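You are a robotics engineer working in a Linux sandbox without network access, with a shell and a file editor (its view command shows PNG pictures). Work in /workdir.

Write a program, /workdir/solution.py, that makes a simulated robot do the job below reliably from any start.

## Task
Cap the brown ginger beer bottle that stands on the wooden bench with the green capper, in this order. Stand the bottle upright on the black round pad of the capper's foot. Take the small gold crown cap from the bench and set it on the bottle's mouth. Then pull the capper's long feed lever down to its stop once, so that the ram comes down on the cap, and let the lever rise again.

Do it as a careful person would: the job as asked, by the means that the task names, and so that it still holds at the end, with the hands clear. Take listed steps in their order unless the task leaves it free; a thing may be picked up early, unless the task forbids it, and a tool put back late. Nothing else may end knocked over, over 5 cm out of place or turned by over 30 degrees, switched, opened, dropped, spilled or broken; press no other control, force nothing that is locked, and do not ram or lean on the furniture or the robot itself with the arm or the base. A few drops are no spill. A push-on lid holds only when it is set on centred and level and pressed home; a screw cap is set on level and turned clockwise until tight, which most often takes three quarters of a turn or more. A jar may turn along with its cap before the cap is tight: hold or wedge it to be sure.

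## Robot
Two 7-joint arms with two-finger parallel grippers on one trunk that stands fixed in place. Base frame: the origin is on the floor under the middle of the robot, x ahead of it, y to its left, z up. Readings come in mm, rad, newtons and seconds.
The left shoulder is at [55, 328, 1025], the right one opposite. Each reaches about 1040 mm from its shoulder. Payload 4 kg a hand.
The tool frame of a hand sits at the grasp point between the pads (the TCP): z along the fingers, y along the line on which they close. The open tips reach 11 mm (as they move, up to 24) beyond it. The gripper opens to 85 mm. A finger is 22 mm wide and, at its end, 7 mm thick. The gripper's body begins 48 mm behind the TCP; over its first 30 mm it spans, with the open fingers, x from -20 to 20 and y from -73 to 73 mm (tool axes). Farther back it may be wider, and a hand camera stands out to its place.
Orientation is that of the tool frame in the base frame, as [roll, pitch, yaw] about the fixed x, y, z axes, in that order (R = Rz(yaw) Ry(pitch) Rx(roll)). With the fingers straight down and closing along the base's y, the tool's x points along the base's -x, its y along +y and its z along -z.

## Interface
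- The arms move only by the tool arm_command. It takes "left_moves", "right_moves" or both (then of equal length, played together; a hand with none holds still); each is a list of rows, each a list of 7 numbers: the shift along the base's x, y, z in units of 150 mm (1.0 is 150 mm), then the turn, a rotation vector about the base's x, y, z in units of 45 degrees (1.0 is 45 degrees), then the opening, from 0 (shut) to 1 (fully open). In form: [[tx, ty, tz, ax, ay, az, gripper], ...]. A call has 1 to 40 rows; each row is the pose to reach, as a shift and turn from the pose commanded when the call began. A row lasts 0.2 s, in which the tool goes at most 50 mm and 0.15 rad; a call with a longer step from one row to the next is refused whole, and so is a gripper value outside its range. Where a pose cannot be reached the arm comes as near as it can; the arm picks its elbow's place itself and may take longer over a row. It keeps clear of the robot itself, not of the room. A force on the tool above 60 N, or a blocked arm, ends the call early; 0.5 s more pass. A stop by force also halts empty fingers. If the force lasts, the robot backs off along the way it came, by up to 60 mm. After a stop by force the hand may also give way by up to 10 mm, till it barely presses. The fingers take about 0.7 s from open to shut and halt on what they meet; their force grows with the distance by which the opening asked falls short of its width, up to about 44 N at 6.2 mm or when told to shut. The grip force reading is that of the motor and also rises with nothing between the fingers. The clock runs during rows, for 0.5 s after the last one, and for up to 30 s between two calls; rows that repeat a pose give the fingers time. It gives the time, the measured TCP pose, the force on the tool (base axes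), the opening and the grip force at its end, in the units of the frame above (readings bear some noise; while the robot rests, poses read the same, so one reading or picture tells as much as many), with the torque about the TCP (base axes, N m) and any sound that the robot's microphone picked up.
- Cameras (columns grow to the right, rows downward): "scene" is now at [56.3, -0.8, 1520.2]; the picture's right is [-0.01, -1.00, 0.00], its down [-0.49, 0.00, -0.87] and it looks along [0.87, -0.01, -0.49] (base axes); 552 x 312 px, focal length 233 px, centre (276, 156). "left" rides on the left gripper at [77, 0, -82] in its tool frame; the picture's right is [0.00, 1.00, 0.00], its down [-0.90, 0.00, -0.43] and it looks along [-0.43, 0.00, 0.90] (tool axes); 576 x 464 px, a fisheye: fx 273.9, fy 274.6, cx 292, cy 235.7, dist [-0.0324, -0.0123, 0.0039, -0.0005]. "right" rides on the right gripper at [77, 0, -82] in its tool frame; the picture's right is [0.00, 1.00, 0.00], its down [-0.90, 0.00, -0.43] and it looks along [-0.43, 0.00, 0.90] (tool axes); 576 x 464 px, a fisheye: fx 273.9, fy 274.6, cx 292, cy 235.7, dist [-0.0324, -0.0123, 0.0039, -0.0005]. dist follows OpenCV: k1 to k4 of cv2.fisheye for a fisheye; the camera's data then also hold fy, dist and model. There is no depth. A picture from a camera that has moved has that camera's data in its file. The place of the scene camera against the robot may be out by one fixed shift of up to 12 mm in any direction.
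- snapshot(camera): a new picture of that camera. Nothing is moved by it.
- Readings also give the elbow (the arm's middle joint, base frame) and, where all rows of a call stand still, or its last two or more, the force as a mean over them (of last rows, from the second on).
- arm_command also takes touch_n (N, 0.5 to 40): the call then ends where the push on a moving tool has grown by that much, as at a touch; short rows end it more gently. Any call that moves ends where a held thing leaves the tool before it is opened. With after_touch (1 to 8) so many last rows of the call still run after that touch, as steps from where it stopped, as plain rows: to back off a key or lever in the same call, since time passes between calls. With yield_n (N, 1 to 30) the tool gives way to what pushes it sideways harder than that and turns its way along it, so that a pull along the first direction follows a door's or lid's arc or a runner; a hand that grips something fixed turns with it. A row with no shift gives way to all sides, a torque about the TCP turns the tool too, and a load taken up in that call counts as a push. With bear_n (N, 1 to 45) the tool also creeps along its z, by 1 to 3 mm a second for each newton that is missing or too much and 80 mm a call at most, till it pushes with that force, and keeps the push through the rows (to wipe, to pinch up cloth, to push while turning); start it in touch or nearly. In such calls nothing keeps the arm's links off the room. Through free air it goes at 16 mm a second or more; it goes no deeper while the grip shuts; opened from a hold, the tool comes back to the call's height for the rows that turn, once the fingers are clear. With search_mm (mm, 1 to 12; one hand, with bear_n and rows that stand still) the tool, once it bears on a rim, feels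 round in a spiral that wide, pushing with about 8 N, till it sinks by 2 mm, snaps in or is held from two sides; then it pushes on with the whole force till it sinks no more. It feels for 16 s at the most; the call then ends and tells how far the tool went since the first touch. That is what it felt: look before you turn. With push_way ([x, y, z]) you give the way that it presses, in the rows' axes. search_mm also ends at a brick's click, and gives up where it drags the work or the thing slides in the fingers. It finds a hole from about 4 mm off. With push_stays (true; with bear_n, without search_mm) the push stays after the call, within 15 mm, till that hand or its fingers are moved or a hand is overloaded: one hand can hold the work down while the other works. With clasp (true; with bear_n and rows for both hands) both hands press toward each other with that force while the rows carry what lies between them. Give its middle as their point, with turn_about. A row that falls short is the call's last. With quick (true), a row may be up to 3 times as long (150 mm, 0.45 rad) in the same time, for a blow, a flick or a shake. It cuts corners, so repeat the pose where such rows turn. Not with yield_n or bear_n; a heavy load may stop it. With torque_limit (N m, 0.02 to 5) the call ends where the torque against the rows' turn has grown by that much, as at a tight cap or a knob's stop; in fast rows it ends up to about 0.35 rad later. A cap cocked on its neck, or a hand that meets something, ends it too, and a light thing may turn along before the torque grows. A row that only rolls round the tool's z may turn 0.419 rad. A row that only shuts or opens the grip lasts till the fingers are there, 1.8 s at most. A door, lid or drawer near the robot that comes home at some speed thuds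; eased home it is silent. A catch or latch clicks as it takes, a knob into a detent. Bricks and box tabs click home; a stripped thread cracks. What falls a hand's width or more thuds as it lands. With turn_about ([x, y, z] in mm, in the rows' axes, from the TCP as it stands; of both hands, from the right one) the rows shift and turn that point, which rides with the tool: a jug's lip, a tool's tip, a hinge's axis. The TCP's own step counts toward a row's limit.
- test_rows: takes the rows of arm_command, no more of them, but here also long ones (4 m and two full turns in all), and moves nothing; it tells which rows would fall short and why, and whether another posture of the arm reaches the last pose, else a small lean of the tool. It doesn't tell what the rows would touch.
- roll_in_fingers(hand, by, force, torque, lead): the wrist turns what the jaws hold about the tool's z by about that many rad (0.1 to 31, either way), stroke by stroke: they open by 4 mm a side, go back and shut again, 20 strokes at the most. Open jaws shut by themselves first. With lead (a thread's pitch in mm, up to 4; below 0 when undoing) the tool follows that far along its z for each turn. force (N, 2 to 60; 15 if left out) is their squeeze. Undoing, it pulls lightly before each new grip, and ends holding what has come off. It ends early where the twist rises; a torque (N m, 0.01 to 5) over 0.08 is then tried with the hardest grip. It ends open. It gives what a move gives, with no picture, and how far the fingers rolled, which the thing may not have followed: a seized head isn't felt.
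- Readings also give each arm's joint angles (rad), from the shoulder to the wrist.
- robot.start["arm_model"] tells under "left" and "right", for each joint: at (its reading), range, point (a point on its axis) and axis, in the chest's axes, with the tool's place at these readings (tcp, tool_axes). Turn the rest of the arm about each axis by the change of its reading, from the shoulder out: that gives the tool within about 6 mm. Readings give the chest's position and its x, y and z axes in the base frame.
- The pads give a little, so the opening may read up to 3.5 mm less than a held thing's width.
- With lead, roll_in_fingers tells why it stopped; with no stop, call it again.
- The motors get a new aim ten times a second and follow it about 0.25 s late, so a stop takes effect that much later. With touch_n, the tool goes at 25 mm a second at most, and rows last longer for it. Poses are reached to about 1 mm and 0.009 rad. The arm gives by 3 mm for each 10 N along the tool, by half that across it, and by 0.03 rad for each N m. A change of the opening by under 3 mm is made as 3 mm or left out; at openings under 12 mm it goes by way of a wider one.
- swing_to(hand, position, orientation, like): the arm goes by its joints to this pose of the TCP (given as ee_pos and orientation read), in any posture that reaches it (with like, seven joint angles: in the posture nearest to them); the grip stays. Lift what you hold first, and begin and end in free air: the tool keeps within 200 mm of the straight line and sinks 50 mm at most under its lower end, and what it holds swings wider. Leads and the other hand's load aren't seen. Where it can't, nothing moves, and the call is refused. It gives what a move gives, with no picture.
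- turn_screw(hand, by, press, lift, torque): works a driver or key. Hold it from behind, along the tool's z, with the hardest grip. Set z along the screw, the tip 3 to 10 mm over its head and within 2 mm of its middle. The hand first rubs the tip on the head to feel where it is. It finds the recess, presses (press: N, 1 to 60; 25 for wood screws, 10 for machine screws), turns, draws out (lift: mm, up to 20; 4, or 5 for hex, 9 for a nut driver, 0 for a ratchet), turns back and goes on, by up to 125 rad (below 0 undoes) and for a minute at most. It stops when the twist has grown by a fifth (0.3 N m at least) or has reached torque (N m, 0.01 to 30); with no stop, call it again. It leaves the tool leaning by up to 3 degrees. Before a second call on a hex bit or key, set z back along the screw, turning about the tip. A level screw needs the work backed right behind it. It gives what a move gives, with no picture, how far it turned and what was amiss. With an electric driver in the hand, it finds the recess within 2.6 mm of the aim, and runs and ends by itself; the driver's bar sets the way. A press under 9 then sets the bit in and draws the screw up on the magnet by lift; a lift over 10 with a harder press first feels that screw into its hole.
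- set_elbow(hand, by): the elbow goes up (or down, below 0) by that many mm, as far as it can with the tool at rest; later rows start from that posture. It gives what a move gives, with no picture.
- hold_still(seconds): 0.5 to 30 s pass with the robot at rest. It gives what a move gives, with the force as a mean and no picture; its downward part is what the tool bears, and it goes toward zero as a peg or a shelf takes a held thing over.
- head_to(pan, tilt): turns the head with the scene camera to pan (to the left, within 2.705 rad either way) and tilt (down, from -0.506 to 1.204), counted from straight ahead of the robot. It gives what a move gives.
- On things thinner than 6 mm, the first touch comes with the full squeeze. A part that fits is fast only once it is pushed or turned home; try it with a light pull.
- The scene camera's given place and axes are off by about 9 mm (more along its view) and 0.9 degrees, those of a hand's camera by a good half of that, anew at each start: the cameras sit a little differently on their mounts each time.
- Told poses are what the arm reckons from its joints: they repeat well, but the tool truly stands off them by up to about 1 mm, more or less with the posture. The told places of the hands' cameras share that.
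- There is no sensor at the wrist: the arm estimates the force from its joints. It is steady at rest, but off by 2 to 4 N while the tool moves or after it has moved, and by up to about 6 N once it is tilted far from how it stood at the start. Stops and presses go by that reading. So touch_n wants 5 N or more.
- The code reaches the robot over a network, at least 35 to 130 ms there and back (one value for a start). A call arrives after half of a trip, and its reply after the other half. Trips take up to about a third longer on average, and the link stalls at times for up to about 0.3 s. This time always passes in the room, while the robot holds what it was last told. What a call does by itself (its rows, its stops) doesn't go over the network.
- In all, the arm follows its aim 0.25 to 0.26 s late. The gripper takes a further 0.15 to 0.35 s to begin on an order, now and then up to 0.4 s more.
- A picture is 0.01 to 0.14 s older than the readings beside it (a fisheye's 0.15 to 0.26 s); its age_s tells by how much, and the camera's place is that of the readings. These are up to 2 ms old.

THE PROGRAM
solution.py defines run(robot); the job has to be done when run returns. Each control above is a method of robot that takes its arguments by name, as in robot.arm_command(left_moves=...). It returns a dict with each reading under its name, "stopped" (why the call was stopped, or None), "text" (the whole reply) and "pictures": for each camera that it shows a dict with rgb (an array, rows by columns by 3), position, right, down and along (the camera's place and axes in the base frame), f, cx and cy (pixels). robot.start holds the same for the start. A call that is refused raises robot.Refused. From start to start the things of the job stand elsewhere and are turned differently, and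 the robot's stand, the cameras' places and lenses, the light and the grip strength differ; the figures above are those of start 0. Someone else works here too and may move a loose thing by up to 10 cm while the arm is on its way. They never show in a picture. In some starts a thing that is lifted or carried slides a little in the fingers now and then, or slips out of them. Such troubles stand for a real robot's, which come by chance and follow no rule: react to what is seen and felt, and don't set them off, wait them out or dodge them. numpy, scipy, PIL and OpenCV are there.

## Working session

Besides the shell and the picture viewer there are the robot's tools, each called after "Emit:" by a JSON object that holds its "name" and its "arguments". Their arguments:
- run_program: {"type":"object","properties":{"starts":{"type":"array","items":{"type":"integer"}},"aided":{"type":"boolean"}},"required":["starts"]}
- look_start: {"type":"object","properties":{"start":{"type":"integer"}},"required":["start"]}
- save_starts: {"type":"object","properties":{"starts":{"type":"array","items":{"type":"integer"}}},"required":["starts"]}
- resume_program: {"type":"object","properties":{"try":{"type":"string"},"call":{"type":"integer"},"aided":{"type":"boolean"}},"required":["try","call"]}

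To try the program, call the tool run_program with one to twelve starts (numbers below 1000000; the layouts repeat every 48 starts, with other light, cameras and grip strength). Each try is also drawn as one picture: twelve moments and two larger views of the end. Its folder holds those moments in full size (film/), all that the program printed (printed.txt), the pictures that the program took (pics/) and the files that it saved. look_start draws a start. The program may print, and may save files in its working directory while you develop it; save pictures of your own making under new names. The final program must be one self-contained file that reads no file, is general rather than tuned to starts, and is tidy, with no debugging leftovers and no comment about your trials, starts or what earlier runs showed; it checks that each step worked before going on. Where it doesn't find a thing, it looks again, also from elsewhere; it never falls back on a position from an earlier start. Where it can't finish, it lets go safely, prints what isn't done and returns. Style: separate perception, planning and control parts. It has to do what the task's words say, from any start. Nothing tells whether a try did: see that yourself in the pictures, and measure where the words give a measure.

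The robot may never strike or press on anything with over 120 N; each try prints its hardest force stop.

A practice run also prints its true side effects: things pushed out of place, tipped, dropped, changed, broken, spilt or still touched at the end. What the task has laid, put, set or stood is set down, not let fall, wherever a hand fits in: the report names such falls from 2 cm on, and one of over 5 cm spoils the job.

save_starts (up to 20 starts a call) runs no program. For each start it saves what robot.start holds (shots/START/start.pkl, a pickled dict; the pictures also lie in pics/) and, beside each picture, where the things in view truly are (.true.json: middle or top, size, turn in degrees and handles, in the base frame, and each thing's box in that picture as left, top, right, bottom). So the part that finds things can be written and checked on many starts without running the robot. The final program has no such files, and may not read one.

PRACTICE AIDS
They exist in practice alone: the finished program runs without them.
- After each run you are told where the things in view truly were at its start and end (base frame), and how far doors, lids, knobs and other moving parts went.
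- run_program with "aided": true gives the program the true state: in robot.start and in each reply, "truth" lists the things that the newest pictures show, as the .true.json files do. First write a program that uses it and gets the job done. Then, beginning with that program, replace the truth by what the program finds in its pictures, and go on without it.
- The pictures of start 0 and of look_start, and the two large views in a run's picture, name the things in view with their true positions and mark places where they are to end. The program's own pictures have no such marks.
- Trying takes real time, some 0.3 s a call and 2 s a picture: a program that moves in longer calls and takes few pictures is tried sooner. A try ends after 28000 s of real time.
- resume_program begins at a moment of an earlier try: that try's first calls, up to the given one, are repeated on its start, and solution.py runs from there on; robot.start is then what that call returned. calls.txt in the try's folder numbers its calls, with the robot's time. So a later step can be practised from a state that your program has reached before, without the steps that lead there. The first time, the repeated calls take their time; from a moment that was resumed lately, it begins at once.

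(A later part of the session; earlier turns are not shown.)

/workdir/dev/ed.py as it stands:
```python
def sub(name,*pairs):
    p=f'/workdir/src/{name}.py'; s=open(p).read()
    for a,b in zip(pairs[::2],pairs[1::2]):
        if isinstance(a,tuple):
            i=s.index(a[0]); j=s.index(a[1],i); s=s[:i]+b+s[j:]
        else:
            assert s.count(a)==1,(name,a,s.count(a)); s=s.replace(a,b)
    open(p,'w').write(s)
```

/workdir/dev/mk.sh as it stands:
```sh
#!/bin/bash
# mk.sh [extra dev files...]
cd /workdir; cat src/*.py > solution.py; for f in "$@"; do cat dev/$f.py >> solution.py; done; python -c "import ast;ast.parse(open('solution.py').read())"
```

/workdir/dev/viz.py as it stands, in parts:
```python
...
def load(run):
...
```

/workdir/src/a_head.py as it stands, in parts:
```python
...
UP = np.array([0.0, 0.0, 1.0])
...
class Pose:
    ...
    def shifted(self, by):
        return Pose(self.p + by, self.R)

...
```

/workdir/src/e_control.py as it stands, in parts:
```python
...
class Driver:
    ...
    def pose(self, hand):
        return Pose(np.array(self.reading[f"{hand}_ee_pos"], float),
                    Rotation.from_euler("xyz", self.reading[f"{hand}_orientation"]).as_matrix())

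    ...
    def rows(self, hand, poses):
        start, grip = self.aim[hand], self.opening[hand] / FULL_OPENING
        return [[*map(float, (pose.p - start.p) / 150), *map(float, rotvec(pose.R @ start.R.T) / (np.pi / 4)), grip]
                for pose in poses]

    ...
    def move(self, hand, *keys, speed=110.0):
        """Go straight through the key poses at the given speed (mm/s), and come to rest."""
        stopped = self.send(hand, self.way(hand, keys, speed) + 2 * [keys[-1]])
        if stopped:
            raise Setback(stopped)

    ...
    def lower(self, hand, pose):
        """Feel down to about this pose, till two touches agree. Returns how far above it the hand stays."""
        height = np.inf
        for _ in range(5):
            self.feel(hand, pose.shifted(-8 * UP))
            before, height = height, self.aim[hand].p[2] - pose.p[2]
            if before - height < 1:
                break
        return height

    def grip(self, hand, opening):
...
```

```bash
cd /workdir/dev; python - <<'E'
import pickle,numpy as np
np.set_printoptions(precision=1,suppress=True,linewidth=200)
for run,ks in(('024_start160',(62,63,64)),('024_start164',(59,60,61,62))):
    R,o,log=pickle.load(open(f'/workdir/runs/{run}/log.pkl','rb'))
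    for k in ks:
        tag,r=log[k]; kw=r['kw']; rows=np.array(kw.get('right_moves'))
        print(run,k,r['stopped'],rows[:,2]*150,r['right_ee_pos'],r['right_orientation'],r['right_wrist_force'])
        if k in(63,61): print(r['text'][:900])
E
```

```text
024_start160 62 None [0.7 1.4 2.1 2.8 3.5 4.2 4.9 5.6 5.6 5.6] [674.3, 283.6, 1155.4] [3.136, -1.065, 0.789] [-0.8, -2.7, -0.4]
024_start160 63 None [ -2.  -4.  -6.  -8. -10. -12. -12.] [674.4, 283.4, 1152.3] [3.135, -1.079, 0.791] [-1.5, -3.3, 6.2]
time_s: 123.6
left_ee_pos: [373.3, 335.3, 1129.1]
left_orientation: [3.141, 0.0, -3.141]
left_wrist_force: [1.1, 0.0, -0.7]
left_wrist_torque: [0.08, 0.18, -0.03]
left_gripper_width: 85.2
left_finger_force: 0.1
left_joint angles: [-1.874, -0.297, -1.414, 1.569, -0.293, 1.62, -2.69]
left_elbow: [88.1, 204.0, 1424.9]
right_ee_pos: [674.4, 283.4, 1152.3]
right_orientation: [3.135, -1.079, 0.791]
right_wrist_force: [-1.5, -3.3, 6.2]
right_wrist_torque: [0.57, -0.11, 0.36]
right_gripper_width: 34.0
right_finger_force: 42.6
right_joint angles: [0.86, 0.738, 0.18, 0.958, -0.288, 0.38, 0.192]
right_elbow: [249.0, -118.0, 1334.8]
right joints allow a turn about the tool's z of: [3.665, -3.665]
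chest position: [-0.1, -0.1, 1024.8]
chest axes: [[1.0, 0.0, 0.0001], [0.0, 1.0, 0.0001], [-0.0001, -0.0001, 1.0]]
head pan, tilt: [0.347, 0.7]
024_start160 64 None [0. 0.] [674.4, 283.4, 1152.3] [3.135, -1.079, 0.791] [-1.3, -3.1, 6.0]
024_start164 59 None [0.5 1.  1.5 2.  2.5 3.  3.5 4.  4.  4. ] [713.0, 245.3, 1154.7] [-3.13, -1.068, 0.78] [0.0, -1.5, -3.2]
024_start164 60 stopped in row 7 (right hand): the force on the tool changed by as much as was asked; the commanded pose now lies on the row's line, as far along as the tool got [ -2.  -4.  -6.  -8. -10. -12. -12.] [712.8, 244.6, 1150.7] [-3.133, -1.077, 0.784] [0.1, -0.7, -1.9]
024_start164 61 None [-1.6 -3.3 -4.9 -6.5 -8.2 -8.2] [713.3, 245.0, 1150.7] [-3.14, -1.078, 0.789] [0.1, -1.5, 3.5]
time_s: 104.2
left_ee_pos: [374.2, 334.8, 1129.5]
left_orientation: [-3.138, 0.002, -3.14]
left_wrist_force: [0.7, -0.6, 0.2]
left_wrist_torque: [0.02, 0.13, -0.05]
left_gripper_width: 85.1
left_finger_force: 0.1
left_joint angles: [1.904, -0.581, 1.162, 1.62, 0.536, 1.745, 2.433]
left_elbow: [142.9, 539.9, 1379.9]
right_ee_pos: [713.3, 245.0, 1150.7]
right_orientation: [-3.14, -1.078, 0.789]
right_wrist_force: [0.1, -1.5, 3.5]
right_wrist_torque: [0.36, -0.48, 0.08]
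right_gripper_width: 33.6
right_finger_force: 43.1
right_joint angles: [0.714, 0.747, 0.061, 0.941, -0.335, 0.394, 0.33]
right_elbow: [280.2, -145.8, 1333.1]
right joints allow a turn about the tool's z of: [3.84, -3.491]
chest position: [0.0, -0.1, 1024.9]
chest axes: [[1.0, 0.0, 0.0001], [0.0, 1.0, 0.0001], [-0.0001, -0.0001, 1.0]]
head pan, tilt: [0.279, 0.698]
024_start164 62 None [0. 0.] [713.3, 245.0, 1150.7] [-3.14, -1.08, 0.789] [0.1, -1.5, 3.4]
```

```bash
cd /workdir; cat > /tmp/e.py <<'E'
import sys; sys.path.insert(0,'/workdir/dev')
from ed import sub
sub('e_control','''        """Feel down to about this pose, till two touches agree. Returns how far above it the hand stays."""
''','''        """Feel down to about this pose till the hand sinks no more, and ease off. Returns how far above it that is."""
''','''            before, height = height, self.aim[hand].p[2] - pose.p[2]
            if before - height < 1:
                break
        return height
''','''            before, height = height, self.pose(hand).p[2] - pose.p[2]
            if before - height < 1:
                break
        press = self.pose(hand).p[2] - self.aim[hand].p[2]
        if press > 1:
            self.move(hand, self.aim[hand].shifted(press * UP), speed=25)
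        return height
''')
E
python /tmp/e.py; dev/mk.sh spy; cd dev; python - <<'E'
import pickle,glob,numpy as np
# how often did a touch call end without a stop while pressing?
for f in sorted(glob.glob('/workdir/runs/02[1-4]*/log.pkl')):
    R,o,log=pickle.load(open(f,'rb')); prev=None; out=[]
    for k,(tag,r) in enumerate(log):
        kw=r.get('kw',{})
        if 'touch_n' in kw and 'carry_bottle' not in tag:
            h='left' if 'left_moves' in kw else 'right'; dz=kw[h+'_moves'][-1][2]*150
            got=r[h+'_ee_pos'][2]-prev[h+'_ee_pos'][2]
            if not r['stopped'] and got-dz>2: out.append((k,tag[12:22],round(dz,1),round(got,1)))
        if 'left_ee_pos' in r: prev=r
    if out: print(f[14:-8],out)
E
```

```text
024_start144 [(47, 'take<take', -5.4, -0.1)]
024_start160 [(63, 'seat_cap<s', -12.0, -3.1)]
024_start164 [(30, 'stand_bott', -5.6, 0.0), (61, 'seat_cap<s', -8.2, 0.0)]
```

Emit:
{"name": "run_program", "arguments": {"starts": [167,169,170,172,174,175,177,178,179,160], "aided": true}}

```text
start 167: the program ran to its end; ended at 334 s after 163 calls; force stops 1, the hardest at 84 N; side effects: press crank was changed; press plate was changed; picture: runs/025_start167/film.png
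truly, at the start (base frame, mm): ginger beer bottle middle [383.0, 273.0, 1011.0], turned -42.0 degrees; bottle capper foot top [651.0, 255.0, 923.0], turned -45.0 degrees; crown cap middle [513.0, 91.0, 908.0], turned 66.0 degrees; left ginger beer bottle's neck top [383.0, 273.0, 1111.0], turned -42.0 degrees; bottle capper lever middle [676.0, 234.0, 1378.0], turned to -0.0 degrees (shut 0.0, open 85.0); jam jar middle [399.0, -344.0, 1209.0], turned -159.0 degrees; jam jar middle [470.0, -274.0, 1209.0], turned -179.0 degrees; jam jar middle [327.0, -421.0, 1209.0], turned -143.0 degrees; jam jar middle [469.0, -424.0, 1209.0], turned -118.0 degrees; jam jar middle [538.0, -351.0, 1209.0], turned -85.0 degrees; fruit press plate middle [332.0, 516.0, 1250.0], slid to 0.0 (shut 0.0, open 172.0); fruit press crank middle [298.0, 482.0, 1312.0], turned to 0.0 degrees (shut 0.0, open 360.0); jam jar middle [396.0, -494.0, 1209.0], turned -113.0 degrees; capper ram middle [651.0, 255.0, 1232.0], slid to -0.0 (shut 0.0, open 50.0); strawberry middle [619.0, 506.0, 925.0], turned -133.0 degrees; strawberry middle [616.0, 537.0, 923.0], turned 137.0 degrees
truly, at the end (base frame, mm): ginger beer bottle middle [650.0, 254.0, 1029.0], turned -73.0 degrees; bottle capper foot top [651.0, 255.0, 923.0], turned -45.0 degrees; crown cap middle [-49497.0, -76650.0, -99996.0], turned 74.0 degrees; left ginger beer bottle's neck top [650.0, 254.0, 1129.0], turned -73.0 degrees; bottle capper lever middle [676.0, 234.0, 1378.0], turned to -0.0 degrees (shut 0.0, open 85.0); pickle jar middle [753.0, 425.0, 1549.0], turned -84.0 degrees; hops jar clip middle [641.0, 480.0, 1591.0], turned to -0.0 degrees (shut 0.0, open 80.0); pickle jar middle [823.0, 353.0, 1549.0], turned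 -5.0 degrees; capper ram middle [651.0, 255.0, 1232.0], slid to 0.0 (shut 0.0, open 50.0); storage jar middle [680.0, 515.0, 1562.0], turned -47.0 degrees; hops jar lid middle [680.0, 515.0, 1634.0], turned to -0.0 degrees (shut 0.0, open 125.0); pickle jar middle [894.0, 278.0, 1549.0], turned -21.0 degrees; yeast jar clip middle [549.0, 575.0, 1591.0], turned to -0.0 degrees (shut 0.0, open 80.0); storage jar middle [589.0, 608.0, 1562.0], turned -50.0 degrees; fruit press crank middle [344.0, 469.0, 1312.0], turned to 301.6 degrees (shut 0.0, open 360.0); yeast jar lid middle [589.0, 608.0, 1634.0], turned to -0.0 degrees (shut 0.0, open 125.0)
truly, parts that move: bottle capper lever turns from 0 (shut) to 85 (open) degrees: -0 at the start, -0 to 54.9 on the way, -0 at the end; fruit press plate slides from 0 (shut) to 172 (open) mm: 0 at the start, 0 to 33.5 on the way, 33.5 at the end; fruit press crank turns from 0 (shut) to 360 (open) degrees: 0 at the start, 0 to 301.6 on the way, 301.6 at the end; capper ram slides from 0 (shut) to 50 (open) mm: -0 at the start, -0 to 32.3 on the way, 0 at the end; can crusher ram slides from 0 (shut) to 115 (open) mm: -0 at the start, -0 to -0 on the way, -0 at the end; can crusher lever turns from 0 (shut) to 85 (open) degrees: -0 at the start, -0 to -0 on the way, -0 at the end; ice cream maker lid turns from 0 (shut) to 100 (open) degrees: -0 at the start, -0 to -0 on the way, -0 at the end; ice cream paddle turns from 0 (shut) to 360 (open) degrees: -0 at the start, -0 to -0 on the way, -0 at the end
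Sr65 Br48 [18]w58.7 
[33] Could not stand the bottle on the pad yet: something is in the bottle's way 
 Br48 [43]w58.7 SLID bottle [-2.7  0.3  1.3] tilt 4 [62]stood [-0.2 -0.5] [-1.4  0. ] Cr27 Cr27 [70]w32.5 STOP[79] stopped in row 5 (right hand): the held thing left the tool; the commanded pose is now the measured one 
[79] Could not set the cap on the bottle yet: stopped in row 5 (right hand): the held thing left the tool; the commanded pose is now the measured one 
 Vl24! Vl24 Cr27 Cr27 [96]w31.9 [118]capped (array([  0.,   2., 104.]), 0) Ll50a! Ll50! Ll35! Ll50! Ll45! Ll50! 
[138] Could not pull the lever yet: no free way leads there 
 Ll50! STOP[143] stopped in row 8 (left hand): the force on the tool passed its limit at 84 N (the readings are from after the stop); the 
[143] Could not pull the lever yet: stopped in row 8 (left hand): the force on the tool passed its limit at 84 N (the readings are from after the stop); the commanded pose is now the measured one 
 Ll50 [159]pulled [-90. -20.   0.] a54.6 10@52.1 11@52.7 11@54.5 15@54.6 23@54.7 25@54.8 32@54.9 
[163] Done: the bottle stands capped on the pad. 
 t=334.3

start 169: the program ran to its end; ended at 184 s after 102 calls; force stops 0; side effects: none; picture: runs/025_start169/film.png
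truly, at the start (base frame, mm): ginger beer bottle middle [419.0, 221.0, 1011.0], turned -62.0 degrees; bottle capper foot top [651.0, 255.0, 923.0], turned -45.0 degrees; crown cap middle [750.0, -4.0, 908.0], turned -149.0 degrees; left ginger beer bottle's neck top [419.0, 221.0, 1111.0], turned -62.0 degrees; bottle capper lever middle [676.0, 234.0, 1378.0], turned to -0.0 degrees (shut 0.0, open 85.0); jam jar middle [399.0, -344.0, 1209.0], turned -159.0 degrees; jam jar middle [470.0, -274.0, 1209.0], turned -179.0 degrees; jam jar middle [327.0, -421.0, 1209.0], turned -143.0 degrees; jam jar middle [469.0, -424.0, 1209.0], turned -118.0 degrees; jam jar middle [538.0, -351.0, 1209.0], turned -85.0 degrees; fruit press plate middle [332.0, 516.0, 1250.0], slid to 0.0 (shut 0.0, open 172.0); fruit press crank middle [298.0, 482.0, 1312.0], turned to 0.0 degrees (shut 0.0, open 360.0); jam jar middle [396.0, -494.0, 1209.0], turned -113.0 degrees; capper ram middle [651.0, 255.0, 1232.0], slid to -0.0 (shut 0.0, open 50.0); strawberry middle [619.0, 506.0, 925.0], turned -133.0 degrees; strawberry middle [616.0, 537.0, 923.0], turned 137.0 degrees
truly, at the end (base frame, mm): ginger beer bottle middle [652.0, 255.0, 1029.0], turned -93.0 degrees; bottle capper foot top [651.0, 255.0, 923.0], turned -45.0 degrees; crown cap middle [-49497.0, -76650.0, -99997.0], turned -138.0 degrees; left ginger beer bottle's neck top [652.0, 255.0, 1129.0], turned -93.0 degrees; bottle capper lever middle [676.0, 234.0, 1378.0], turned to -0.0 degrees (shut 0.0, open 85.0); capper ram middle [651.0, 255.0, 1232.0], slid to 0.0 (shut 0.0, open 50.0); fruit press crank middle [298.0, 482.0, 1312.0], turned to 0.0 degrees (shut 0.0, open 360.0); fruit press plate middle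 [332.0, 516.0, 1250.0], slid to 0.0 (shut 0.0, open 172.0); can crusher lever middle [888.0, -34.0, 1346.0], turned to -0.0 degrees (shut 0.0, open 85.0)
truly, parts that move: bottle capper lever turns from 0 (shut) to 85 (open) degrees: -0 at the start, -0 to 54.9 on the way, -0 at the end; fruit press plate slides from 0 (shut) to 172 (open) mm: 0 at the start, 0 to 0 on the way, 0 at the end; fruit press crank turns from 0 (shut) to 360 (open) degrees: 0 at the start, 0 to 0 on the way, 0 at the end; capper ram slides from 0 (shut) to 50 (open) mm: -0 at the start, -0 to 32.3 on the way, 0 at the end; can crusher ram slides from 0 (shut) to 115 (open) mm: -0 at the start, -0 to -0 on the way, -0 at the end; can crusher lever turns from 0 (shut) to 85 (open) degrees: -0 at the start, -0 to -0 on the way, -0 at the end
Sr46 Br46 [15]w59.0 [33]stood [ 0.5 -0.1] [ 0.7 -0.7] Cr24! Cr24 [41]w33.8 STOP[49] stopped in row 8 (right hand): the held thing left the tool; the commanded pose is now the measured one 
[49] Could not set the cap on the bottle yet: stopped in row 8 (right hand): the held thing left the tool; the commanded pose is now the measured one 
 Cr27 [59]w33.5 [81]capped (array([  2.,   1., 104.]), 0) Ll35a [98]pulled [-90. -20. 180.] a54.4 6@51.5 9@52.6 8@54.4 16@54.6 23@54.7 29@54.8 36@54.9 
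[102] Done: the bottle stands capped on the pad. 
 t=183.5

start 170: the program ran to its end; ended at 156 s after 83 calls; force stops 0; side effects: none; picture: runs/025_start170/film.png
truly, at the start (base frame, mm): ginger beer bottle middle [479.0, 283.0, 1011.0], turned -164.0 degrees; bottle capper foot top [651.0, 255.0, 923.0], turned -45.0 degrees; crown cap middle [776.0, 142.0, 908.0], turned -32.0 degrees; left ginger beer bottle's neck top [479.0, 283.0, 1111.0], turned -164.0 degrees; bottle capper lever middle [676.0, 234.0, 1378.0], turned to -0.0 degrees (shut 0.0, open 85.0); jam jar middle [399.0, -344.0, 1209.0], turned -159.0 degrees; jam jar middle [470.0, -274.0, 1209.0], turned -179.0 degrees; jam jar middle [327.0, -421.0, 1209.0], turned -143.0 degrees; jam jar middle [469.0, -424.0, 1209.0], turned -118.0 degrees; jam jar middle [538.0, -351.0, 1209.0], turned -85.0 degrees; fruit press plate middle [332.0, 516.0, 1250.0], slid to 0.0 (shut 0.0, open 172.0); jam jar middle [396.0, -494.0, 1209.0], turned -113.0 degrees; capper ram middle [651.0, 255.0, 1232.0], slid to -0.0 (shut 0.0, open 50.0); strawberry middle [619.0, 506.0, 925.0], turned -133.0 degrees; berry bowl middle [636.0, 523.0, 926.0], turned -135.0 degrees; strawberry middle [655.0, 502.0, 924.0], turned -45.0 degrees
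truly, at the end (base frame, mm): ginger beer bottle middle [651.0, 255.0, 1029.0], turned 163.0 degrees; bottle capper foot top [651.0, 255.0, 923.0], turned -45.0 degrees; crown cap middle [-49497.0, -76650.0, -99997.0], turned -1.0 degrees; left ginger beer bottle's neck top [651.0, 255.0, 1129.0], turned 163.0 degrees; bottle capper lever middle [676.0, 234.0, 1378.0], turned to -0.0 degrees (shut 0.0, open 85.0); pickle jar middle [753.0, 425.0, 1549.0], turned -84.0 degrees; hops jar clip middle [641.0, 480.0, 1591.0], turned to -0.0 degrees (shut 0.0, open 80.0); pickle jar middle [823.0, 353.0, 1549.0], turned -5.0 degrees; capper ram middle [651.0, 255.0, 1232.0], slid to 0.0 (shut 0.0, open 50.0); storage jar middle [680.0, 515.0, 1562.0], turned -47.0 degrees; hops jar lid middle [680.0, 515.0, 1634.0], turned to -0.0 degrees (shut 0.0, open 125.0); pickle jar middle [894.0, 278.0, 1549.0], turned -21.0 degrees; yeast jar clip middle [549.0, 575.0, 1591.0], turned to -0.0 degrees (shut 0.0, open 80.0); storage jar middle [589.0, 608.0, 1562.0], turned -50.0 degrees; yeast jar lid middle [589.0, 608.0, 1634.0], turned to -0.0 degrees (shut 0.0, open 125.0); fruit press crank middle [298.0, 482.0, 1312.0], turned to 0.0 degrees (shut 0.0, open 360.0)
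truly, parts that move: bottle capper lever turns from 0 (shut) to 85 (open) degrees: -0 at the start, -0 to 54.8 on the way, -0 at the end; fruit press plate slides from 0 (shut) to 172 (open) mm: 0 at the start, 0 to 0 on the way, 0 at the end; capper ram slides from 0 (shut) to 50 (open) mm: -0 at the start, -0 to 32.2 on the way, 0 at the end; can crusher ram slides from 0 (shut) to 115 (open) mm: -0 at the start, -0 to -0 on the way, -0 at the end; fruit press crank turns from 0 (shut) to 360 (open) degrees: 0 at the start, 0 to 0 on the way, 0 at the end; can crusher lever turns from 0 (shut) to 85 (open) degrees: -0 at the start, -0 to -0 on the way, -0 at the end; hops jar clip turns from 0 (shut) to 80 (open) degrees: -0 at the start, -0 to -0 on the way, -0 at the end; hops jar lid turns from 0 (shut) to 125 (open) degrees: -0 at the start, -0 to -0 on the way, -0 at the end
Sr64 Br46 [15]w59.1 SLID bottle [-2.4 -0.   0.9] tilt 0 [33]stood [0.2 0.2] [0. 0.] Cr27 [40]w34.0 [62]capped (array([  1.,   2., 104.]), 0) Ll50a [79]pulled [-90. -20. 180.] a54.8 4@50.3 4@51.6 8@52.7 9@54.5 14@54.6 20@54.7 28@54.8 
[83] Done: the bottle stands capped on the pad. 
 t=155.9

start 172: the program ran to its end; ended at 180 s after 88 calls; force stops 0; side effects: none; picture: runs/025_start172/film.png
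truly, at the start (base frame, mm): ginger beer bottle middle [297.0, 305.0, 1011.0], turned 60.0 degrees; bottle capper foot top [651.0, 255.0, 923.0], turned -45.0 degrees; crown cap middle [578.0, 337.0, 908.0], turned 114.0 degrees; left ginger beer bottle's neck top [297.0, 305.0, 1111.0], turned 60.0 degrees; bottle capper lever middle [676.0, 234.0, 1378.0], turned to -0.0 degrees (shut 0.0, open 85.0); jam jar middle [399.0, -344.0, 1209.0], turned -159.0 degrees; jam jar middle [470.0, -274.0, 1209.0], turned -179.0 degrees; jam jar middle [327.0, -421.0, 1209.0], turned -143.0 degrees; jam jar middle [469.0, -424.0, 1209.0], turned -118.0 degrees; jam jar middle [538.0, -351.0, 1209.0], turned -85.0 degrees; fruit press plate middle [332.0, 516.0, 1250.0], slid to 0.0 (shut 0.0, open 172.0); jam jar middle [396.0, -494.0, 1209.0], turned -113.0 degrees; capper ram middle [651.0, 255.0, 1232.0], slid to -0.0 (shut 0.0, open 50.0); strawberry middle [619.0, 506.0, 925.0], turned -133.0 degrees; strawberry middle [616.0, 537.0, 923.0], turned 137.0 degrees; berry bowl middle [636.0, 523.0, 926.0], turned -135.0 degrees
truly, at the end (base frame, mm): ginger beer bottle middle [651.0, 254.0, 1029.0], turned 35.0 degrees; bottle capper foot top [651.0, 255.0, 923.0], turned -45.0 degrees; crown cap middle [-49497.0, -76650.0, -99996.0], turned 99.0 degrees; left ginger beer bottle's neck top [651.0, 254.0, 1129.0], turned 35.0 degrees; bottle capper lever middle [676.0, 234.0, 1378.0], turned to -0.0 degrees (shut 0.0, open 85.0); capper ram middle [651.0, 255.0, 1232.0], slid to 0.0 (shut 0.0, open 50.0); food tin middle [468.0, -276.0, 895.0], turned -142.0 degrees; jam jar middle [470.0, -274.0, 1209.0], turned -179.0 degrees; can crusher ram middle [863.0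, -14.0, 1166.0], slid to -0.0 (shut 0.0, open 115.0); fruit press crank middle [298.0, 482.0, 1312.0], turned to 0.0 degrees (shut 0.0, open 360.0); food tin middle [542.0, -350.0, 895.0], turned -168.0 degrees; fruit press plate middle [332.0, 516.0, 1250.0], slid to 0.0 (shut 0.0, open 172.0); food tin middle [396.0, -347.0, 895.0], turned -180.0 degrees; jam jar middle [538.0, -351.0, 1209.0], turned -85.0 degrees; can crusher lever middle [888.0, -34.0, 1346.0], turned to -0.0 degrees (shut 0.0, open 85.0)
truly, parts that move: bottle capper lever turns from 0 (shut) to 85 (open) degrees: -0 at the start, -0 to 54.9 on the way, -0 at the end; fruit press plate slides from 0 (shut) to 172 (open) mm: 0 at the start, 0 to 0 on the way, 0 at the end; capper ram slides from 0 (shut) to 50 (open) mm: -0 at the start, -0 to 32.3 on the way, 0 at the end; can crusher ram slides from 0 (shut) to 115 (open) mm: -0 at the start, -0 to -0 on the way, -0 at the end; fruit press crank turns from 0 (shut) to 360 (open) degrees: 0 at the start, 0 to 0 on the way, 0 at the end; can crusher lever turns from 0 (shut) to 85 (open) degrees: -0 at the start, -0 to -0 on the way, -0 at the end
Sr58 Br33 [15]w59.2 [34]stood [1.2 0.3] [-0.7 -0.7] Cr23 [43]w34.0 [66]capped (array([  1.,   0., 104.]), 0) Ll32a [84]pulled [-90. -20. 180.] a54.7 7@52.6 5@54.3 9@54.5 16@54.7 21@54.8 27@54.8 32@54.9 
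[88] Done: the bottle stands capped on the pad. 
 t=180.0

start 174: the program ran to its end; ended at 159 s after 89 calls; force stops 0; side effects: none; picture: runs/025_start174/film.png
truly, at the start (base frame, mm): ginger beer bottle middle [473.0, 118.0, 1011.0], turned -39.0 degrees; bottle capper foot top [651.0, 255.0, 923.0], turned -45.0 degrees; crown cap middle [580.0, 38.0, 908.0], turned -77.0 degrees; left ginger beer bottle's neck top [473.0, 118.0, 1111.0], turned -39.0 degrees; bottle capper lever middle [676.0, 234.0, 1378.0], turned to -0.0 degrees (shut 0.0, open 85.0); jam jar middle [399.0, -344.0, 1209.0], turned -159.0 degrees; jam jar middle [470.0, -274.0, 1209.0], turned -179.0 degrees; jam jar middle [327.0, -421.0, 1209.0], turned -143.0 degrees; jam jar middle [469.0, -424.0, 1209.0], turned -118.0 degrees; jam jar middle [538.0, -351.0, 1209.0], turned -85.0 degrees; fruit press plate middle [332.0, 516.0, 1250.0], slid to 0.0 (shut 0.0, open 172.0); jam jar middle [396.0, -494.0, 1209.0], turned -113.0 degrees; jam jar middle [251.0, -492.0, 1209.0], turned -179.0 degrees; storage jar middle [471.0, -297.0, 1550.0], turned -139.0 degrees; capper ram middle [651.0, 255.0, 1232.0], slid to -0.0 (shut 0.0, open 50.0); jam jar middle [324.0, -566.0, 1209.0], turned -131.0 degrees
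truly, at the end (base frame, mm): ginger beer bottle middle [649.0, 254.0, 1029.0], turned -24.0 degrees; bottle capper foot top [651.0, 255.0, 923.0], turned -45.0 degrees; crown cap middle [-49497.0, -76650.0, -99997.0], turned -62.0 degrees; left ginger beer bottle's neck top [649.0, 254.0, 1129.0], turned -24.0 degrees; bottle capper lever middle [676.0, 234.0, 1378.0], turned to -0.0 degrees (shut 0.0, open 85.0); jam jar middle [399.0, -344.0, 1209.0], turned -159.0 degrees; jam jar middle [470.0, -274.0, 1209.0], turned -179.0 degrees; jam jar middle [327.0, -421.0, 1209.0], turned -143.0 degrees; jam jar middle [469.0, -424.0, 1209.0], turned -118.0 degrees; jam jar middle [538.0, -351.0, 1209.0], turned -85.0 degrees; pickle jar middle [753.0, 425.0, 1549.0], turned -84.0 degrees; capper ram middle [651.0, 255.0, 1232.0], slid to 0.0 (shut 0.0, open 50.0); jam jar middle [396.0, -494.0, 1209.0], turned -113.0 degrees; pickle jar middle [823.0, 353.0, 1549.0], turned -5.0 degrees; jam jar middle [251.0, -492.0, 1209.0], turned -179.0 degrees; jam jar middle [324.0, -566.0, 1209.0], turned -131.0 degrees
truly, parts that move: bottle capper lever turns from 0 (shut) to 85 (open) degrees: -0 at the start, -0 to 54.7 on the way, -0 at the end; fruit press plate slides from 0 (shut) to 172 (open) mm: 0 at the start, 0 to 0 on the way, 0 at the end; capper ram slides from 0 (shut) to 50 (open) mm: -0 at the start, -0 to 32.2 on the way, 0 at the end; can crusher ram slides from 0 (shut) to 115 (open) mm: -0 at the start, -0 to -0 on the way, -0 at the end; fruit press crank turns from 0 (shut) to 360 (open) degrees: 0 at the start, 0 to 0 on the way, 0 at the end; can crusher lever turns from 0 (shut) to 85 (open) degrees: -0 at the start, -0 to -0 on the way, -0 at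 the end
Sl46 Bl46 [22]w59.6 [40]stood [-0.8  0.7] [-2.1  0.7] Cl27 Cl27 [48]w34.0 [70]capped (array([  0.,   0., 104.]), 0) Ll40 [85]pulled [-75. -20.   0.] a54.9 3@50.1 3@51.6 4@52.6 3@54.4 10@54.6 14@54.6 21@54.7 
[89] Done: the bottle stands capped on the pad. 
 t=159.1

start 175: the program ran to its end; ended at 172 s after 87 calls; force stops 0; side effects: none; picture: runs/025_start175/film.png
truly, at the start (base frame, mm): ginger beer bottle middle [409.0, 245.0, 1011.0], turned 24.0 degrees; bottle capper foot top [651.0, 255.0, 923.0], turned -45.0 degrees; crown cap middle [675.0, -54.0, 908.0], turned -21.0 degrees; left ginger beer bottle's neck top [409.0, 245.0, 1111.0], turned 24.0 degrees; bottle capper lever middle [676.0, 234.0, 1378.0], turned to -0.0 degrees (shut 0.0, open 85.0); jam jar middle [399.0, -344.0, 1209.0], turned -159.0 degrees; jam jar middle [470.0, -274.0, 1209.0], turned -179.0 degrees; jam jar middle [327.0, -421.0, 1209.0], turned -143.0 degrees; jam jar middle [469.0, -424.0, 1209.0], turned -118.0 degrees; jam jar middle [538.0, -351.0, 1209.0], turned -85.0 degrees; fruit press plate middle [332.0, 516.0, 1250.0], slid to 0.0 (shut 0.0, open 172.0); jam jar middle [396.0, -494.0, 1209.0], turned -113.0 degrees; jam jar middle [251.0, -492.0, 1209.0], turned -179.0 degrees; storage jar middle [471.0, -297.0, 1550.0], turned -139.0 degrees; storage jar middle [384.0, -391.0, 1550.0], turned -133.0 degrees; capper ram middle [651.0, 255.0, 1232.0], slid to -0.0 (shut 0.0, open 50.0)
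truly, at the end (base frame, mm): ginger beer bottle middle [652.0, 253.0, 1029.0], turned -5.0 degrees; bottle capper foot top [651.0, 255.0, 923.0], turned -45.0 degrees; crown cap middle [-49497.0, -76650.0, -99996.0], turned 11.0 degrees; left ginger beer bottle's neck top [652.0, 253.0, 1129.0], turned -5.0 degrees; bottle capper lever middle [676.0, 234.0, 1378.0], turned to -0.0 degrees (shut 0.0, open 85.0); capper ram middle [651.0, 255.0, 1232.0], slid to 0.0 (shut 0.0, open 50.0); food tin middle [468.0, -276.0, 895.0], turned -142.0 degrees; fruit press crank middle [298.0, 482.0, 1312.0], turned to 0.0 degrees (shut 0.0, open 360.0); fruit press plate middle [332.0, 516.0, 1250.0], slid to 0.0 (shut 0.0, open 172.0); food tin middle [396.0, -347.0, 895.0], turned -180.0 degrees; can crusher lever middle [888.0, -34.0, 1346.0], turned to -0.0 degrees (shut 0.0, open 85.0)
truly, parts that move: bottle capper lever turns from 0 (shut) to 85 (open) degrees: -0 at the start, -0 to 54.9 on the way, -0 at the end; fruit press plate slides from 0 (shut) to 172 (open) mm: 0 at the start, 0 to 0 on the way, 0 at the end; capper ram slides from 0 (shut) to 50 (open) mm: -0 at the start, -0 to 32.3 on the way, 0 at the end; can crusher ram slides from 0 (shut) to 115 (open) mm: -0 at the start, -0 to -0 on the way, -0 at the end; fruit press crank turns from 0 (shut) to 360 (open) degrees: 0 at the start, 0 to 0 on the way, 0 at the end; can crusher lever turns from 0 (shut) to 85 (open) degrees: -0 at the start, -0 to -0 on the way, -0 at the end
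Sr57 Br46 [14]w59.5 [33]stood [-0.2 -0.6] [-0.7 -2.1] Cr27 [43]w32.3 [65]capped (array([  0.,   1., 104.]), 0) Ll44a [83]pulled [-90. -20. 180.] a54.5 6@50.2 7@51.9 9@52.6 8@54.4 15@54.6 22@54.8 30@54.9 
[87] Done: the bottle stands capped on the pad. 
 t=171.5

start 177: the program ran to its end; ended at 195 s after 103 calls; force stops 0; side effects: none; picture: runs/025_start177/film.png
truly, at the start (base frame, mm): ginger beer bottle middle [602.0, 379.0, 1011.0], turned -145.0 degrees; bottle capper foot top [721.0, 325.0, 923.0], turned -45.0 degrees; crown cap middle [889.0, 127.0, 908.0], turned -23.0 degrees; left ginger beer bottle's neck top [602.0, 379.0, 1111.0], turned -145.0 degrees; bottle capper lever middle [747.0, 305.0, 1378.0], turned to -0.0 degrees (shut 0.0, open 85.0); jam jar middle [398.0, -350.0, 1209.0], turned -143.0 degrees; jam jar middle [469.0, -274.0, 1209.0], turned -159.0 degrees; jam jar middle [321.0, -421.0, 1209.0], turned -179.0 degrees; jam jar middle [541.0, -204.0, 1209.0], turned -179.0 degrees; jam jar middle [467.0, -423.0, 1209.0], turned -113.0 degrees; jam jar middle [539.0, -353.0, 1209.0], turned -118.0 degrees; jam jar middle [395.0, -495.0, 1209.0], turned -131.0 degrees; jam jar middle [609.0, -280.0, 1209.0], turned -85.0 degrees; fruit press plate middle [403.0, 587.0, 1250.0], slid to 0.0 (shut 0.0, open 172.0); fruit press crank middle [369.0, 553.0, 1312.0], turned to 0.0 degrees (shut 0.0, open 360.0); capper ram middle [721.0, 325.0, 1232.0], slid to -0.0 (shut 0.0, open 50.0)
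truly, at the end (base frame, mm): ginger beer bottle middle [720.0, 325.0, 1029.0], turned -176.0 degrees; bottle capper foot top [721.0, 325.0, 923.0], turned -45.0 degrees; left ginger beer bottle's neck top [720.0, 325.0, 1129.0], turned -176.0 degrees; bottle capper lever middle [747.0, 305.0, 1378.0], turned to -0.0 degrees (shut 0.0, open 85.0); jam jar middle [398.0, -350.0, 1209.0], turned -143.0 degrees; jam jar middle [469.0, -274.0, 1209.0], turned -159.0 degrees; jam jar middle [321.0, -421.0, 1209.0], turned -179.0 degrees; jam jar middle [541.0, -204.0, 1209.0], turned -179.0 degrees; jam jar middle [467.0, -423.0, 1209.0], turned -113.0 degrees; jam jar middle [539.0, -353.0, 1209.0], turned -118.0 degrees; pickle jar middle [823.0, 496.0, 1549.0], turned -84.0 degrees; capper ram middle [721.0, 325.0, 1232.0], slid to 0.0 (shut 0.0, open 50.0); jam jar middle [395.0, -495.0, 1209.0], turned -131.0 degrees; jam jar middle [609.0, -280.0, 1209.0], turned -85.0 degrees; pickle jar middle [894.0, 424.0, 1549.0], turned -5.0 degrees; storage jar middle [455.0, -320.0, 1550.0], turned -133.0 degrees
truly, parts that move: bottle capper lever turns from 0 (shut) to 85 (open) degrees: -0 at the start, -0 to 54.9 on the way, -0 at the end; fruit press plate slides from 0 (shut) to 172 (open) mm: 0 at the start, 0 to 0 on the way, 0 at the end; fruit press crank turns from 0 (shut) to 360 (open) degrees: 0 at the start, 0 to 0 on the way, 0 at the end; capper ram slides from 0 (shut) to 50 (open) mm: -0 at the start, -0 to 32.3 on the way, 0 at the end; can crusher ram slides from 0 (shut) to 115 (open) mm: -0 at the start, -0 to -0 on the way, -0 at the end; can crusher lever turns from 0 (shut) to 85 (open) degrees: -0 at the start, -0 to -0 on the way, -0 at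 the end
Sl31 Bl46 [15]w59.2 [33]stood [0.2 0.3] [-0.7  0.7] Dslidel24 Cl27 MOVED[51] cap [ -21. -259.  908.] -> [ -21. -205.  908.] tilt 0 hand 173 Cl27 [55]w32.8 [77]capped (array([  0.,   1., 104.]), 0) Ll52 [97]pulled [-75. -20. 180.] a54.9 7@51.7 9@52.7 9@54.4 14@54.6 19@54.7 27@54.8 32@54.9 
[103] Done: the bottle stands capped on the pad. 
 t=194.5

start 178: the program ran to its end; ended at 162 s after 84 calls; force stops 0; side effects: none; picture: runs/025_start178/film.png
truly, at the start (base frame, mm): ginger beer bottle middle [586.0, 343.0, 1011.0], turned 163.0 degrees; bottle capper foot top [651.0, 255.0, 923.0], turned -45.0 degrees; crown cap middle [680.0, 24.0, 908.0], turned -126.0 degrees; left ginger beer bottle's neck top [586.0, 343.0, 1111.0], turned 163.0 degrees; bottle capper lever middle [676.0, 234.0, 1378.0], turned to -0.0 degrees (shut 0.0, open 85.0); jam jar middle [399.0, -344.0, 1209.0], turned -159.0 degrees; jam jar middle [470.0, -274.0, 1209.0], turned -179.0 degrees; jam jar middle [327.0, -421.0, 1209.0], turned -143.0 degrees; jam jar middle [469.0, -424.0, 1209.0], turned -118.0 degrees; jam jar middle [538.0, -351.0, 1209.0], turned -85.0 degrees; fruit press plate middle [332.0, 516.0, 1250.0], slid to 0.0 (shut 0.0, open 172.0); fruit press crank middle [298.0, 482.0, 1312.0], turned to 0.0 degrees (shut 0.0, open 360.0); jam jar middle [396.0, -494.0, 1209.0], turned -113.0 degrees; capper ram middle [651.0, 255.0, 1232.0], slid to -0.0 (shut 0.0, open 50.0); strawberry middle [619.0, 506.0, 925.0], turned -133.0 degrees; strawberry middle [616.0, 537.0, 923.0], turned 137.0 degrees
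truly, at the end (base frame, mm): ginger beer bottle middle [650.0, 254.0, 1029.0], turned 148.0 degrees; bottle capper foot top [651.0, 255.0, 923.0], turned -45.0 degrees; left ginger beer bottle's neck top [650.0, 254.0, 1129.0], turned 148.0 degrees; bottle capper lever middle [676.0, 234.0, 1378.0], turned to -0.0 degrees (shut 0.0, open 85.0); capper ram middle [651.0, 255.0, 1232.0], slid to 0.0 (shut 0.0, open 50.0); jam jar middle [470.0, -274.0, 1209.0], turned -179.0 degrees; fruit press crank middle [298.0, 482.0, 1312.0], turned to 0.0 degrees (shut 0.0, open 360.0); jam jar middle [399.0, -344.0, 1209.0], turned -159.0 degrees; fruit press plate middle [332.0, 516.0, 1250.0], slid to 0.0 (shut 0.0, open 172.0); can crusher lever middle [888.0, -34.0, 1346.0], turned to -0.0 degrees (shut 0.0, open 85.0)
truly, parts that move: bottle capper lever turns from 0 (shut) to 85 (open) degrees: -0 at the start, -0 to 54.7 on the way, -0 at the end; fruit press plate slides from 0 (shut) to 172 (open) mm: 0 at the start, 0 to 0 on the way, 0 at the end; fruit press crank turns from 0 (shut) to 360 (open) degrees: 0 at the start, 0 to 0 on the way, 0 at the end; capper ram slides from 0 (shut) to 50 (open) mm: -0 at the start, -0 to 32.2 on the way, 0 at the end; can crusher ram slides from 0 (shut) to 115 (open) mm: -0 at the start, -0 to -0 on the way, -0 at the end; can crusher lever turns from 0 (shut) to 85 (open) degrees: -0 at the start, -0 to -0 on the way, -0 at the end
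Sr42 Br46 [15]w59.1 [33]stood [-0.5 -0.6] [-1.4  0. ] Cr27 Cr27 [43]w32.4 [65]capped (array([  1.,   1., 104.]), 0) Ll50a [80]pulled [-90. -20. 180.] a55.0 11@47.4 10@50.1 9@51.9 12@52.7 14@54.5 19@54.6 28@54.7 
[84] Done: the bottle stands capped on the pad. 
 t=161.4

start 179: the program ran to its end; ended at 196 s after 92 calls; force stops 0; side effects: none; picture: runs/025_start179/film.png
truly, at the start (base frame, mm): ginger beer bottle middle [413.0, 325.0, 1011.0], turned 79.0 degrees; bottle capper foot top [651.0, 255.0, 923.0], turned -45.0 degrees; crown cap middle [481.0, 150.0, 908.0], turned -146.0 degrees; left ginger beer bottle's neck top [413.0, 325.0, 1111.0], turned 79.0 degrees; bottle capper lever middle [676.0, 234.0, 1378.0], turned to -0.0 degrees (shut 0.0, open 85.0); jam jar middle [399.0, -344.0, 1209.0], turned -159.0 degrees; jam jar middle [470.0, -274.0, 1209.0], turned -179.0 degrees; jam jar middle [327.0, -421.0, 1209.0], turned -143.0 degrees; jam jar middle [469.0, -424.0, 1209.0], turned -118.0 degrees; jam jar middle [538.0, -351.0, 1209.0], turned -85.0 degrees; fruit press plate middle [332.0, 516.0, 1250.0], slid to 0.0 (shut 0.0, open 172.0); fruit press crank middle [298.0, 482.0, 1312.0], turned to 0.0 degrees (shut 0.0, open 360.0); jam jar middle [396.0, -494.0, 1209.0], turned -113.0 degrees; capper ram middle [651.0, 255.0, 1232.0], slid to -0.0 (shut 0.0, open 50.0); strawberry middle [619.0, 506.0, 925.0], turned -133.0 degrees; strawberry middle [616.0, 537.0, 923.0], turned 137.0 degrees
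truly, at the end (base frame, mm): ginger beer bottle middle [650.0, 253.0, 1029.0], turned 54.0 degrees; bottle capper foot top [651.0, 255.0, 923.0], turned -45.0 degrees; crown cap middle [-49497.0, -76650.0, -99997.0], turned -146.0 degrees; left ginger beer bottle's neck top [650.0, 253.0, 1129.0], turned 54.0 degrees; bottle capper lever middle [676.0, 234.0, 1378.0], turned to -0.0 degrees (shut 0.0, open 85.0); capper ram middle [651.0, 255.0, 1232.0], slid to 0.0 (shut 0.0, open 50.0); food tin middle [468.0, -276.0, 895.0], turned -142.0 degrees; food tin middle [396.0, -347.0, 895.0], turned -180.0 degrees; food tin middle [328.0, -419.0, 895.0], turned 180.0 degrees; fruit press crank middle [298.0, 482.0, 1312.0], turned to 0.0 degrees (shut 0.0, open 360.0); jam jar middle [470.0, -274.0, 1209.0], turned -179.0 degrees; food tin middle [542.0, -350.0, 895.0], turned -168.0 degrees; food tin middle [468.0, -421.0, 895.0], turned -108.0 degrees; fruit press plate middle [332.0, 516.0, 1250.0], slid to 0.0 (shut 0.0, open 172.0); can crusher lever middle [888.0, -34.0, 1346.0], turned to -0.0 degrees (shut 0.0, open 85.0); porridge oats box middle [443.0, -290.0, 605.0], turned -137.0 degrees
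truly, parts that move: bottle capper lever turns from 0 (shut) to 85 (open) degrees: -0 at the start, -0 to 54.8 on the way, -0 at the end; fruit press plate slides from 0 (shut) to 172 (open) mm: 0 at the start, 0 to 0 on the way, 0 at the end; fruit press crank turns from 0 (shut) to 360 (open) degrees: 0 at the start, 0 to 0 on the way, 0 at the end; capper ram slides from 0 (shut) to 50 (open) mm: -0 at the start, -0 to 32.2 on the way, 0 at the end; can crusher ram slides from 0 (shut) to 115 (open) mm: -0 at the start, -0 to -0 on the way, -0 at the end; can crusher lever turns from 0 (shut) to 85 (open) degrees: -0 at the start, -0 to -0 on the way, -0 at the end
Sr39 Br46a [18]w59.5 SLID bottle [-4.3  0.9  1. ] tilt 1 [37]stood [ 0.8 -0.7] [-2.1 -0.7] Cr27 Cr27! Cr27 [50]w33.9 [72]capped (array([  1.,   2., 104.]), 0) Ll50a [88]pulled [-90. -20. 180.] a55.2 3@50.2 3@51.7 4@52.6 4@54.4 11@54.6 18@54.7 23@54.8 
[92] Done: the bottle stands capped on the pad. 
 t=196.3

start 160: the program ran to its end; ended at 252 s after 117 calls; force stops 0; side effects: none; picture: runs/025_start160/film.png
truly, at the start (base frame, mm): ginger beer bottle middle [354.0, 318.0, 1011.0], turned 20.0 degrees; bottle capper foot top [686.0, 290.0, 923.0], turned -45.0 degrees; crown cap middle [643.0, 31.0, 908.0], turned -141.0 degrees; left ginger beer bottle's neck top [354.0, 318.0, 1111.0], turned 20.0 degrees; bottle capper lever middle [712.0, 270.0, 1378.0], turned to -0.0 degrees (shut 0.0, open 85.0); jam jar middle [434.0, -309.0, 1209.0], turned -159.0 degrees; jam jar middle [362.0, -385.0, 1209.0], turned -143.0 degrees; jam jar middle [505.0, -239.0, 1209.0], turned -179.0 degrees; jam jar middle [504.0, -389.0, 1209.0], turned -118.0 degrees;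 jam jar middle [431.0, -458.0, 1209.0], turned -113.0 degrees; jam jar middle [286.0, -457.0, 1209.0], turned -179.0 degrees; jam jar middle [574.0, -316.0, 1209.0], turned -85.0 degrees; fruit press plate middle [368.0, 552.0, 1250.0], slid to 0.0 (shut 0.0, open 172.0); fruit press crank middle [334.0, 517.0, 1312.0], turned to 0.0 degrees (shut 0.0, open 360.0); jam jar middle [359.0, -531.0, 1209.0], turned -131.0 degrees; capper ram middle [686.0, 290.0, 1232.0], slid to -0.0 (shut 0.0, open 50.0)
truly, at the end (base frame, mm): ginger beer bottle middle [685.0, 291.0, 1029.0], turned -10.0 degrees; bottle capper foot top [686.0, 290.0, 923.0], turned -45.0 degrees; crown cap middle [-49462.0, -76615.0, -99996.0], turned -101.0 degrees; left ginger beer bottle's neck top [685.0, 291.0, 1129.0], turned -10.0 degrees; bottle capper lever middle [712.0, 270.0, 1378.0], turned to -0.0 degrees (shut 0.0, open 85.0); capper ram middle [686.0, 290.0, 1232.0], slid to 0.0 (shut 0.0, open 50.0); fruit press crank middle [334.0, 517.0, 1312.0], turned to 0.0 degrees (shut 0.0, open 360.0); jam jar middle [505.0, -239.0, 1209.0], turned -179.0 degrees; fruit press plate middle [368.0, 552.0, 1250.0], slid to 0.0 (shut 0.0, open 172.0); can crusher lever middle [924.0, 1.0, 1346.0], turned to -0.0 degrees (shut 0.0, open 85.0)
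truly, parts that move: bottle capper lever turns from 0 (shut) to 85 (open) degrees: -0 at the start, -0 to 54.8 on the way, -0 at the end; fruit press plate slides from 0 (shut) to 172 (open) mm: 0 at the start, 0 to 0 on the way, 0 at the end; fruit press crank turns from 0 (shut) to 360 (open) degrees: 0 at the start, 0 to 0 on the way, 0 at the end; capper ram slides from 0 (shut) to 50 (open) mm: -0 at the start, -0 to 32.2 on the way, 0 at the end; can crusher ram slides from 0 (shut) to 115 (open) mm: -0 at the start, -0 to -0 on the way, -0 at the end; can crusher lever turns from 0 (shut) to 85 (open) degrees: -0 at the start, -0 to -0 on the way, -0 at the end; ice cream maker lid turns from 0 (shut) to 100 (open) degrees: -0 at the start, -0 to -0 on the way, -0 at the end; ice cream paddle turns from 0 (shut) to 360 (open) degrees: -0 at the start, -0 to -0 on the way, -0 at the end
Sr73 Br43a [18]w59.6 [37]stood [-1.9  0.2] [0.  1.4] Cr27 Cr27 [47]w32.0 STOP[53] stopped in row 5 (right hand): the held thing left the tool; the commanded pose is now the measured one 
[53] Could not set the cap on the bottle yet: stopped in row 5 (right hand): the held thing left the tool; the commanded pose is now the measured one 
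 Vl23 Cr27 Cr27 [71]w32.4 [93]capped (array([  0.,   1., 104.]), 0) Ll50a [113]pulled [-90. -20. 180.] a54.6 7@50.1 7@51.5 9@52.6 6@54.4 18@54.6 24@54.7 29@54.8 
[117] Done: the bottle stands capped on the pad. 
 t=252.3
```

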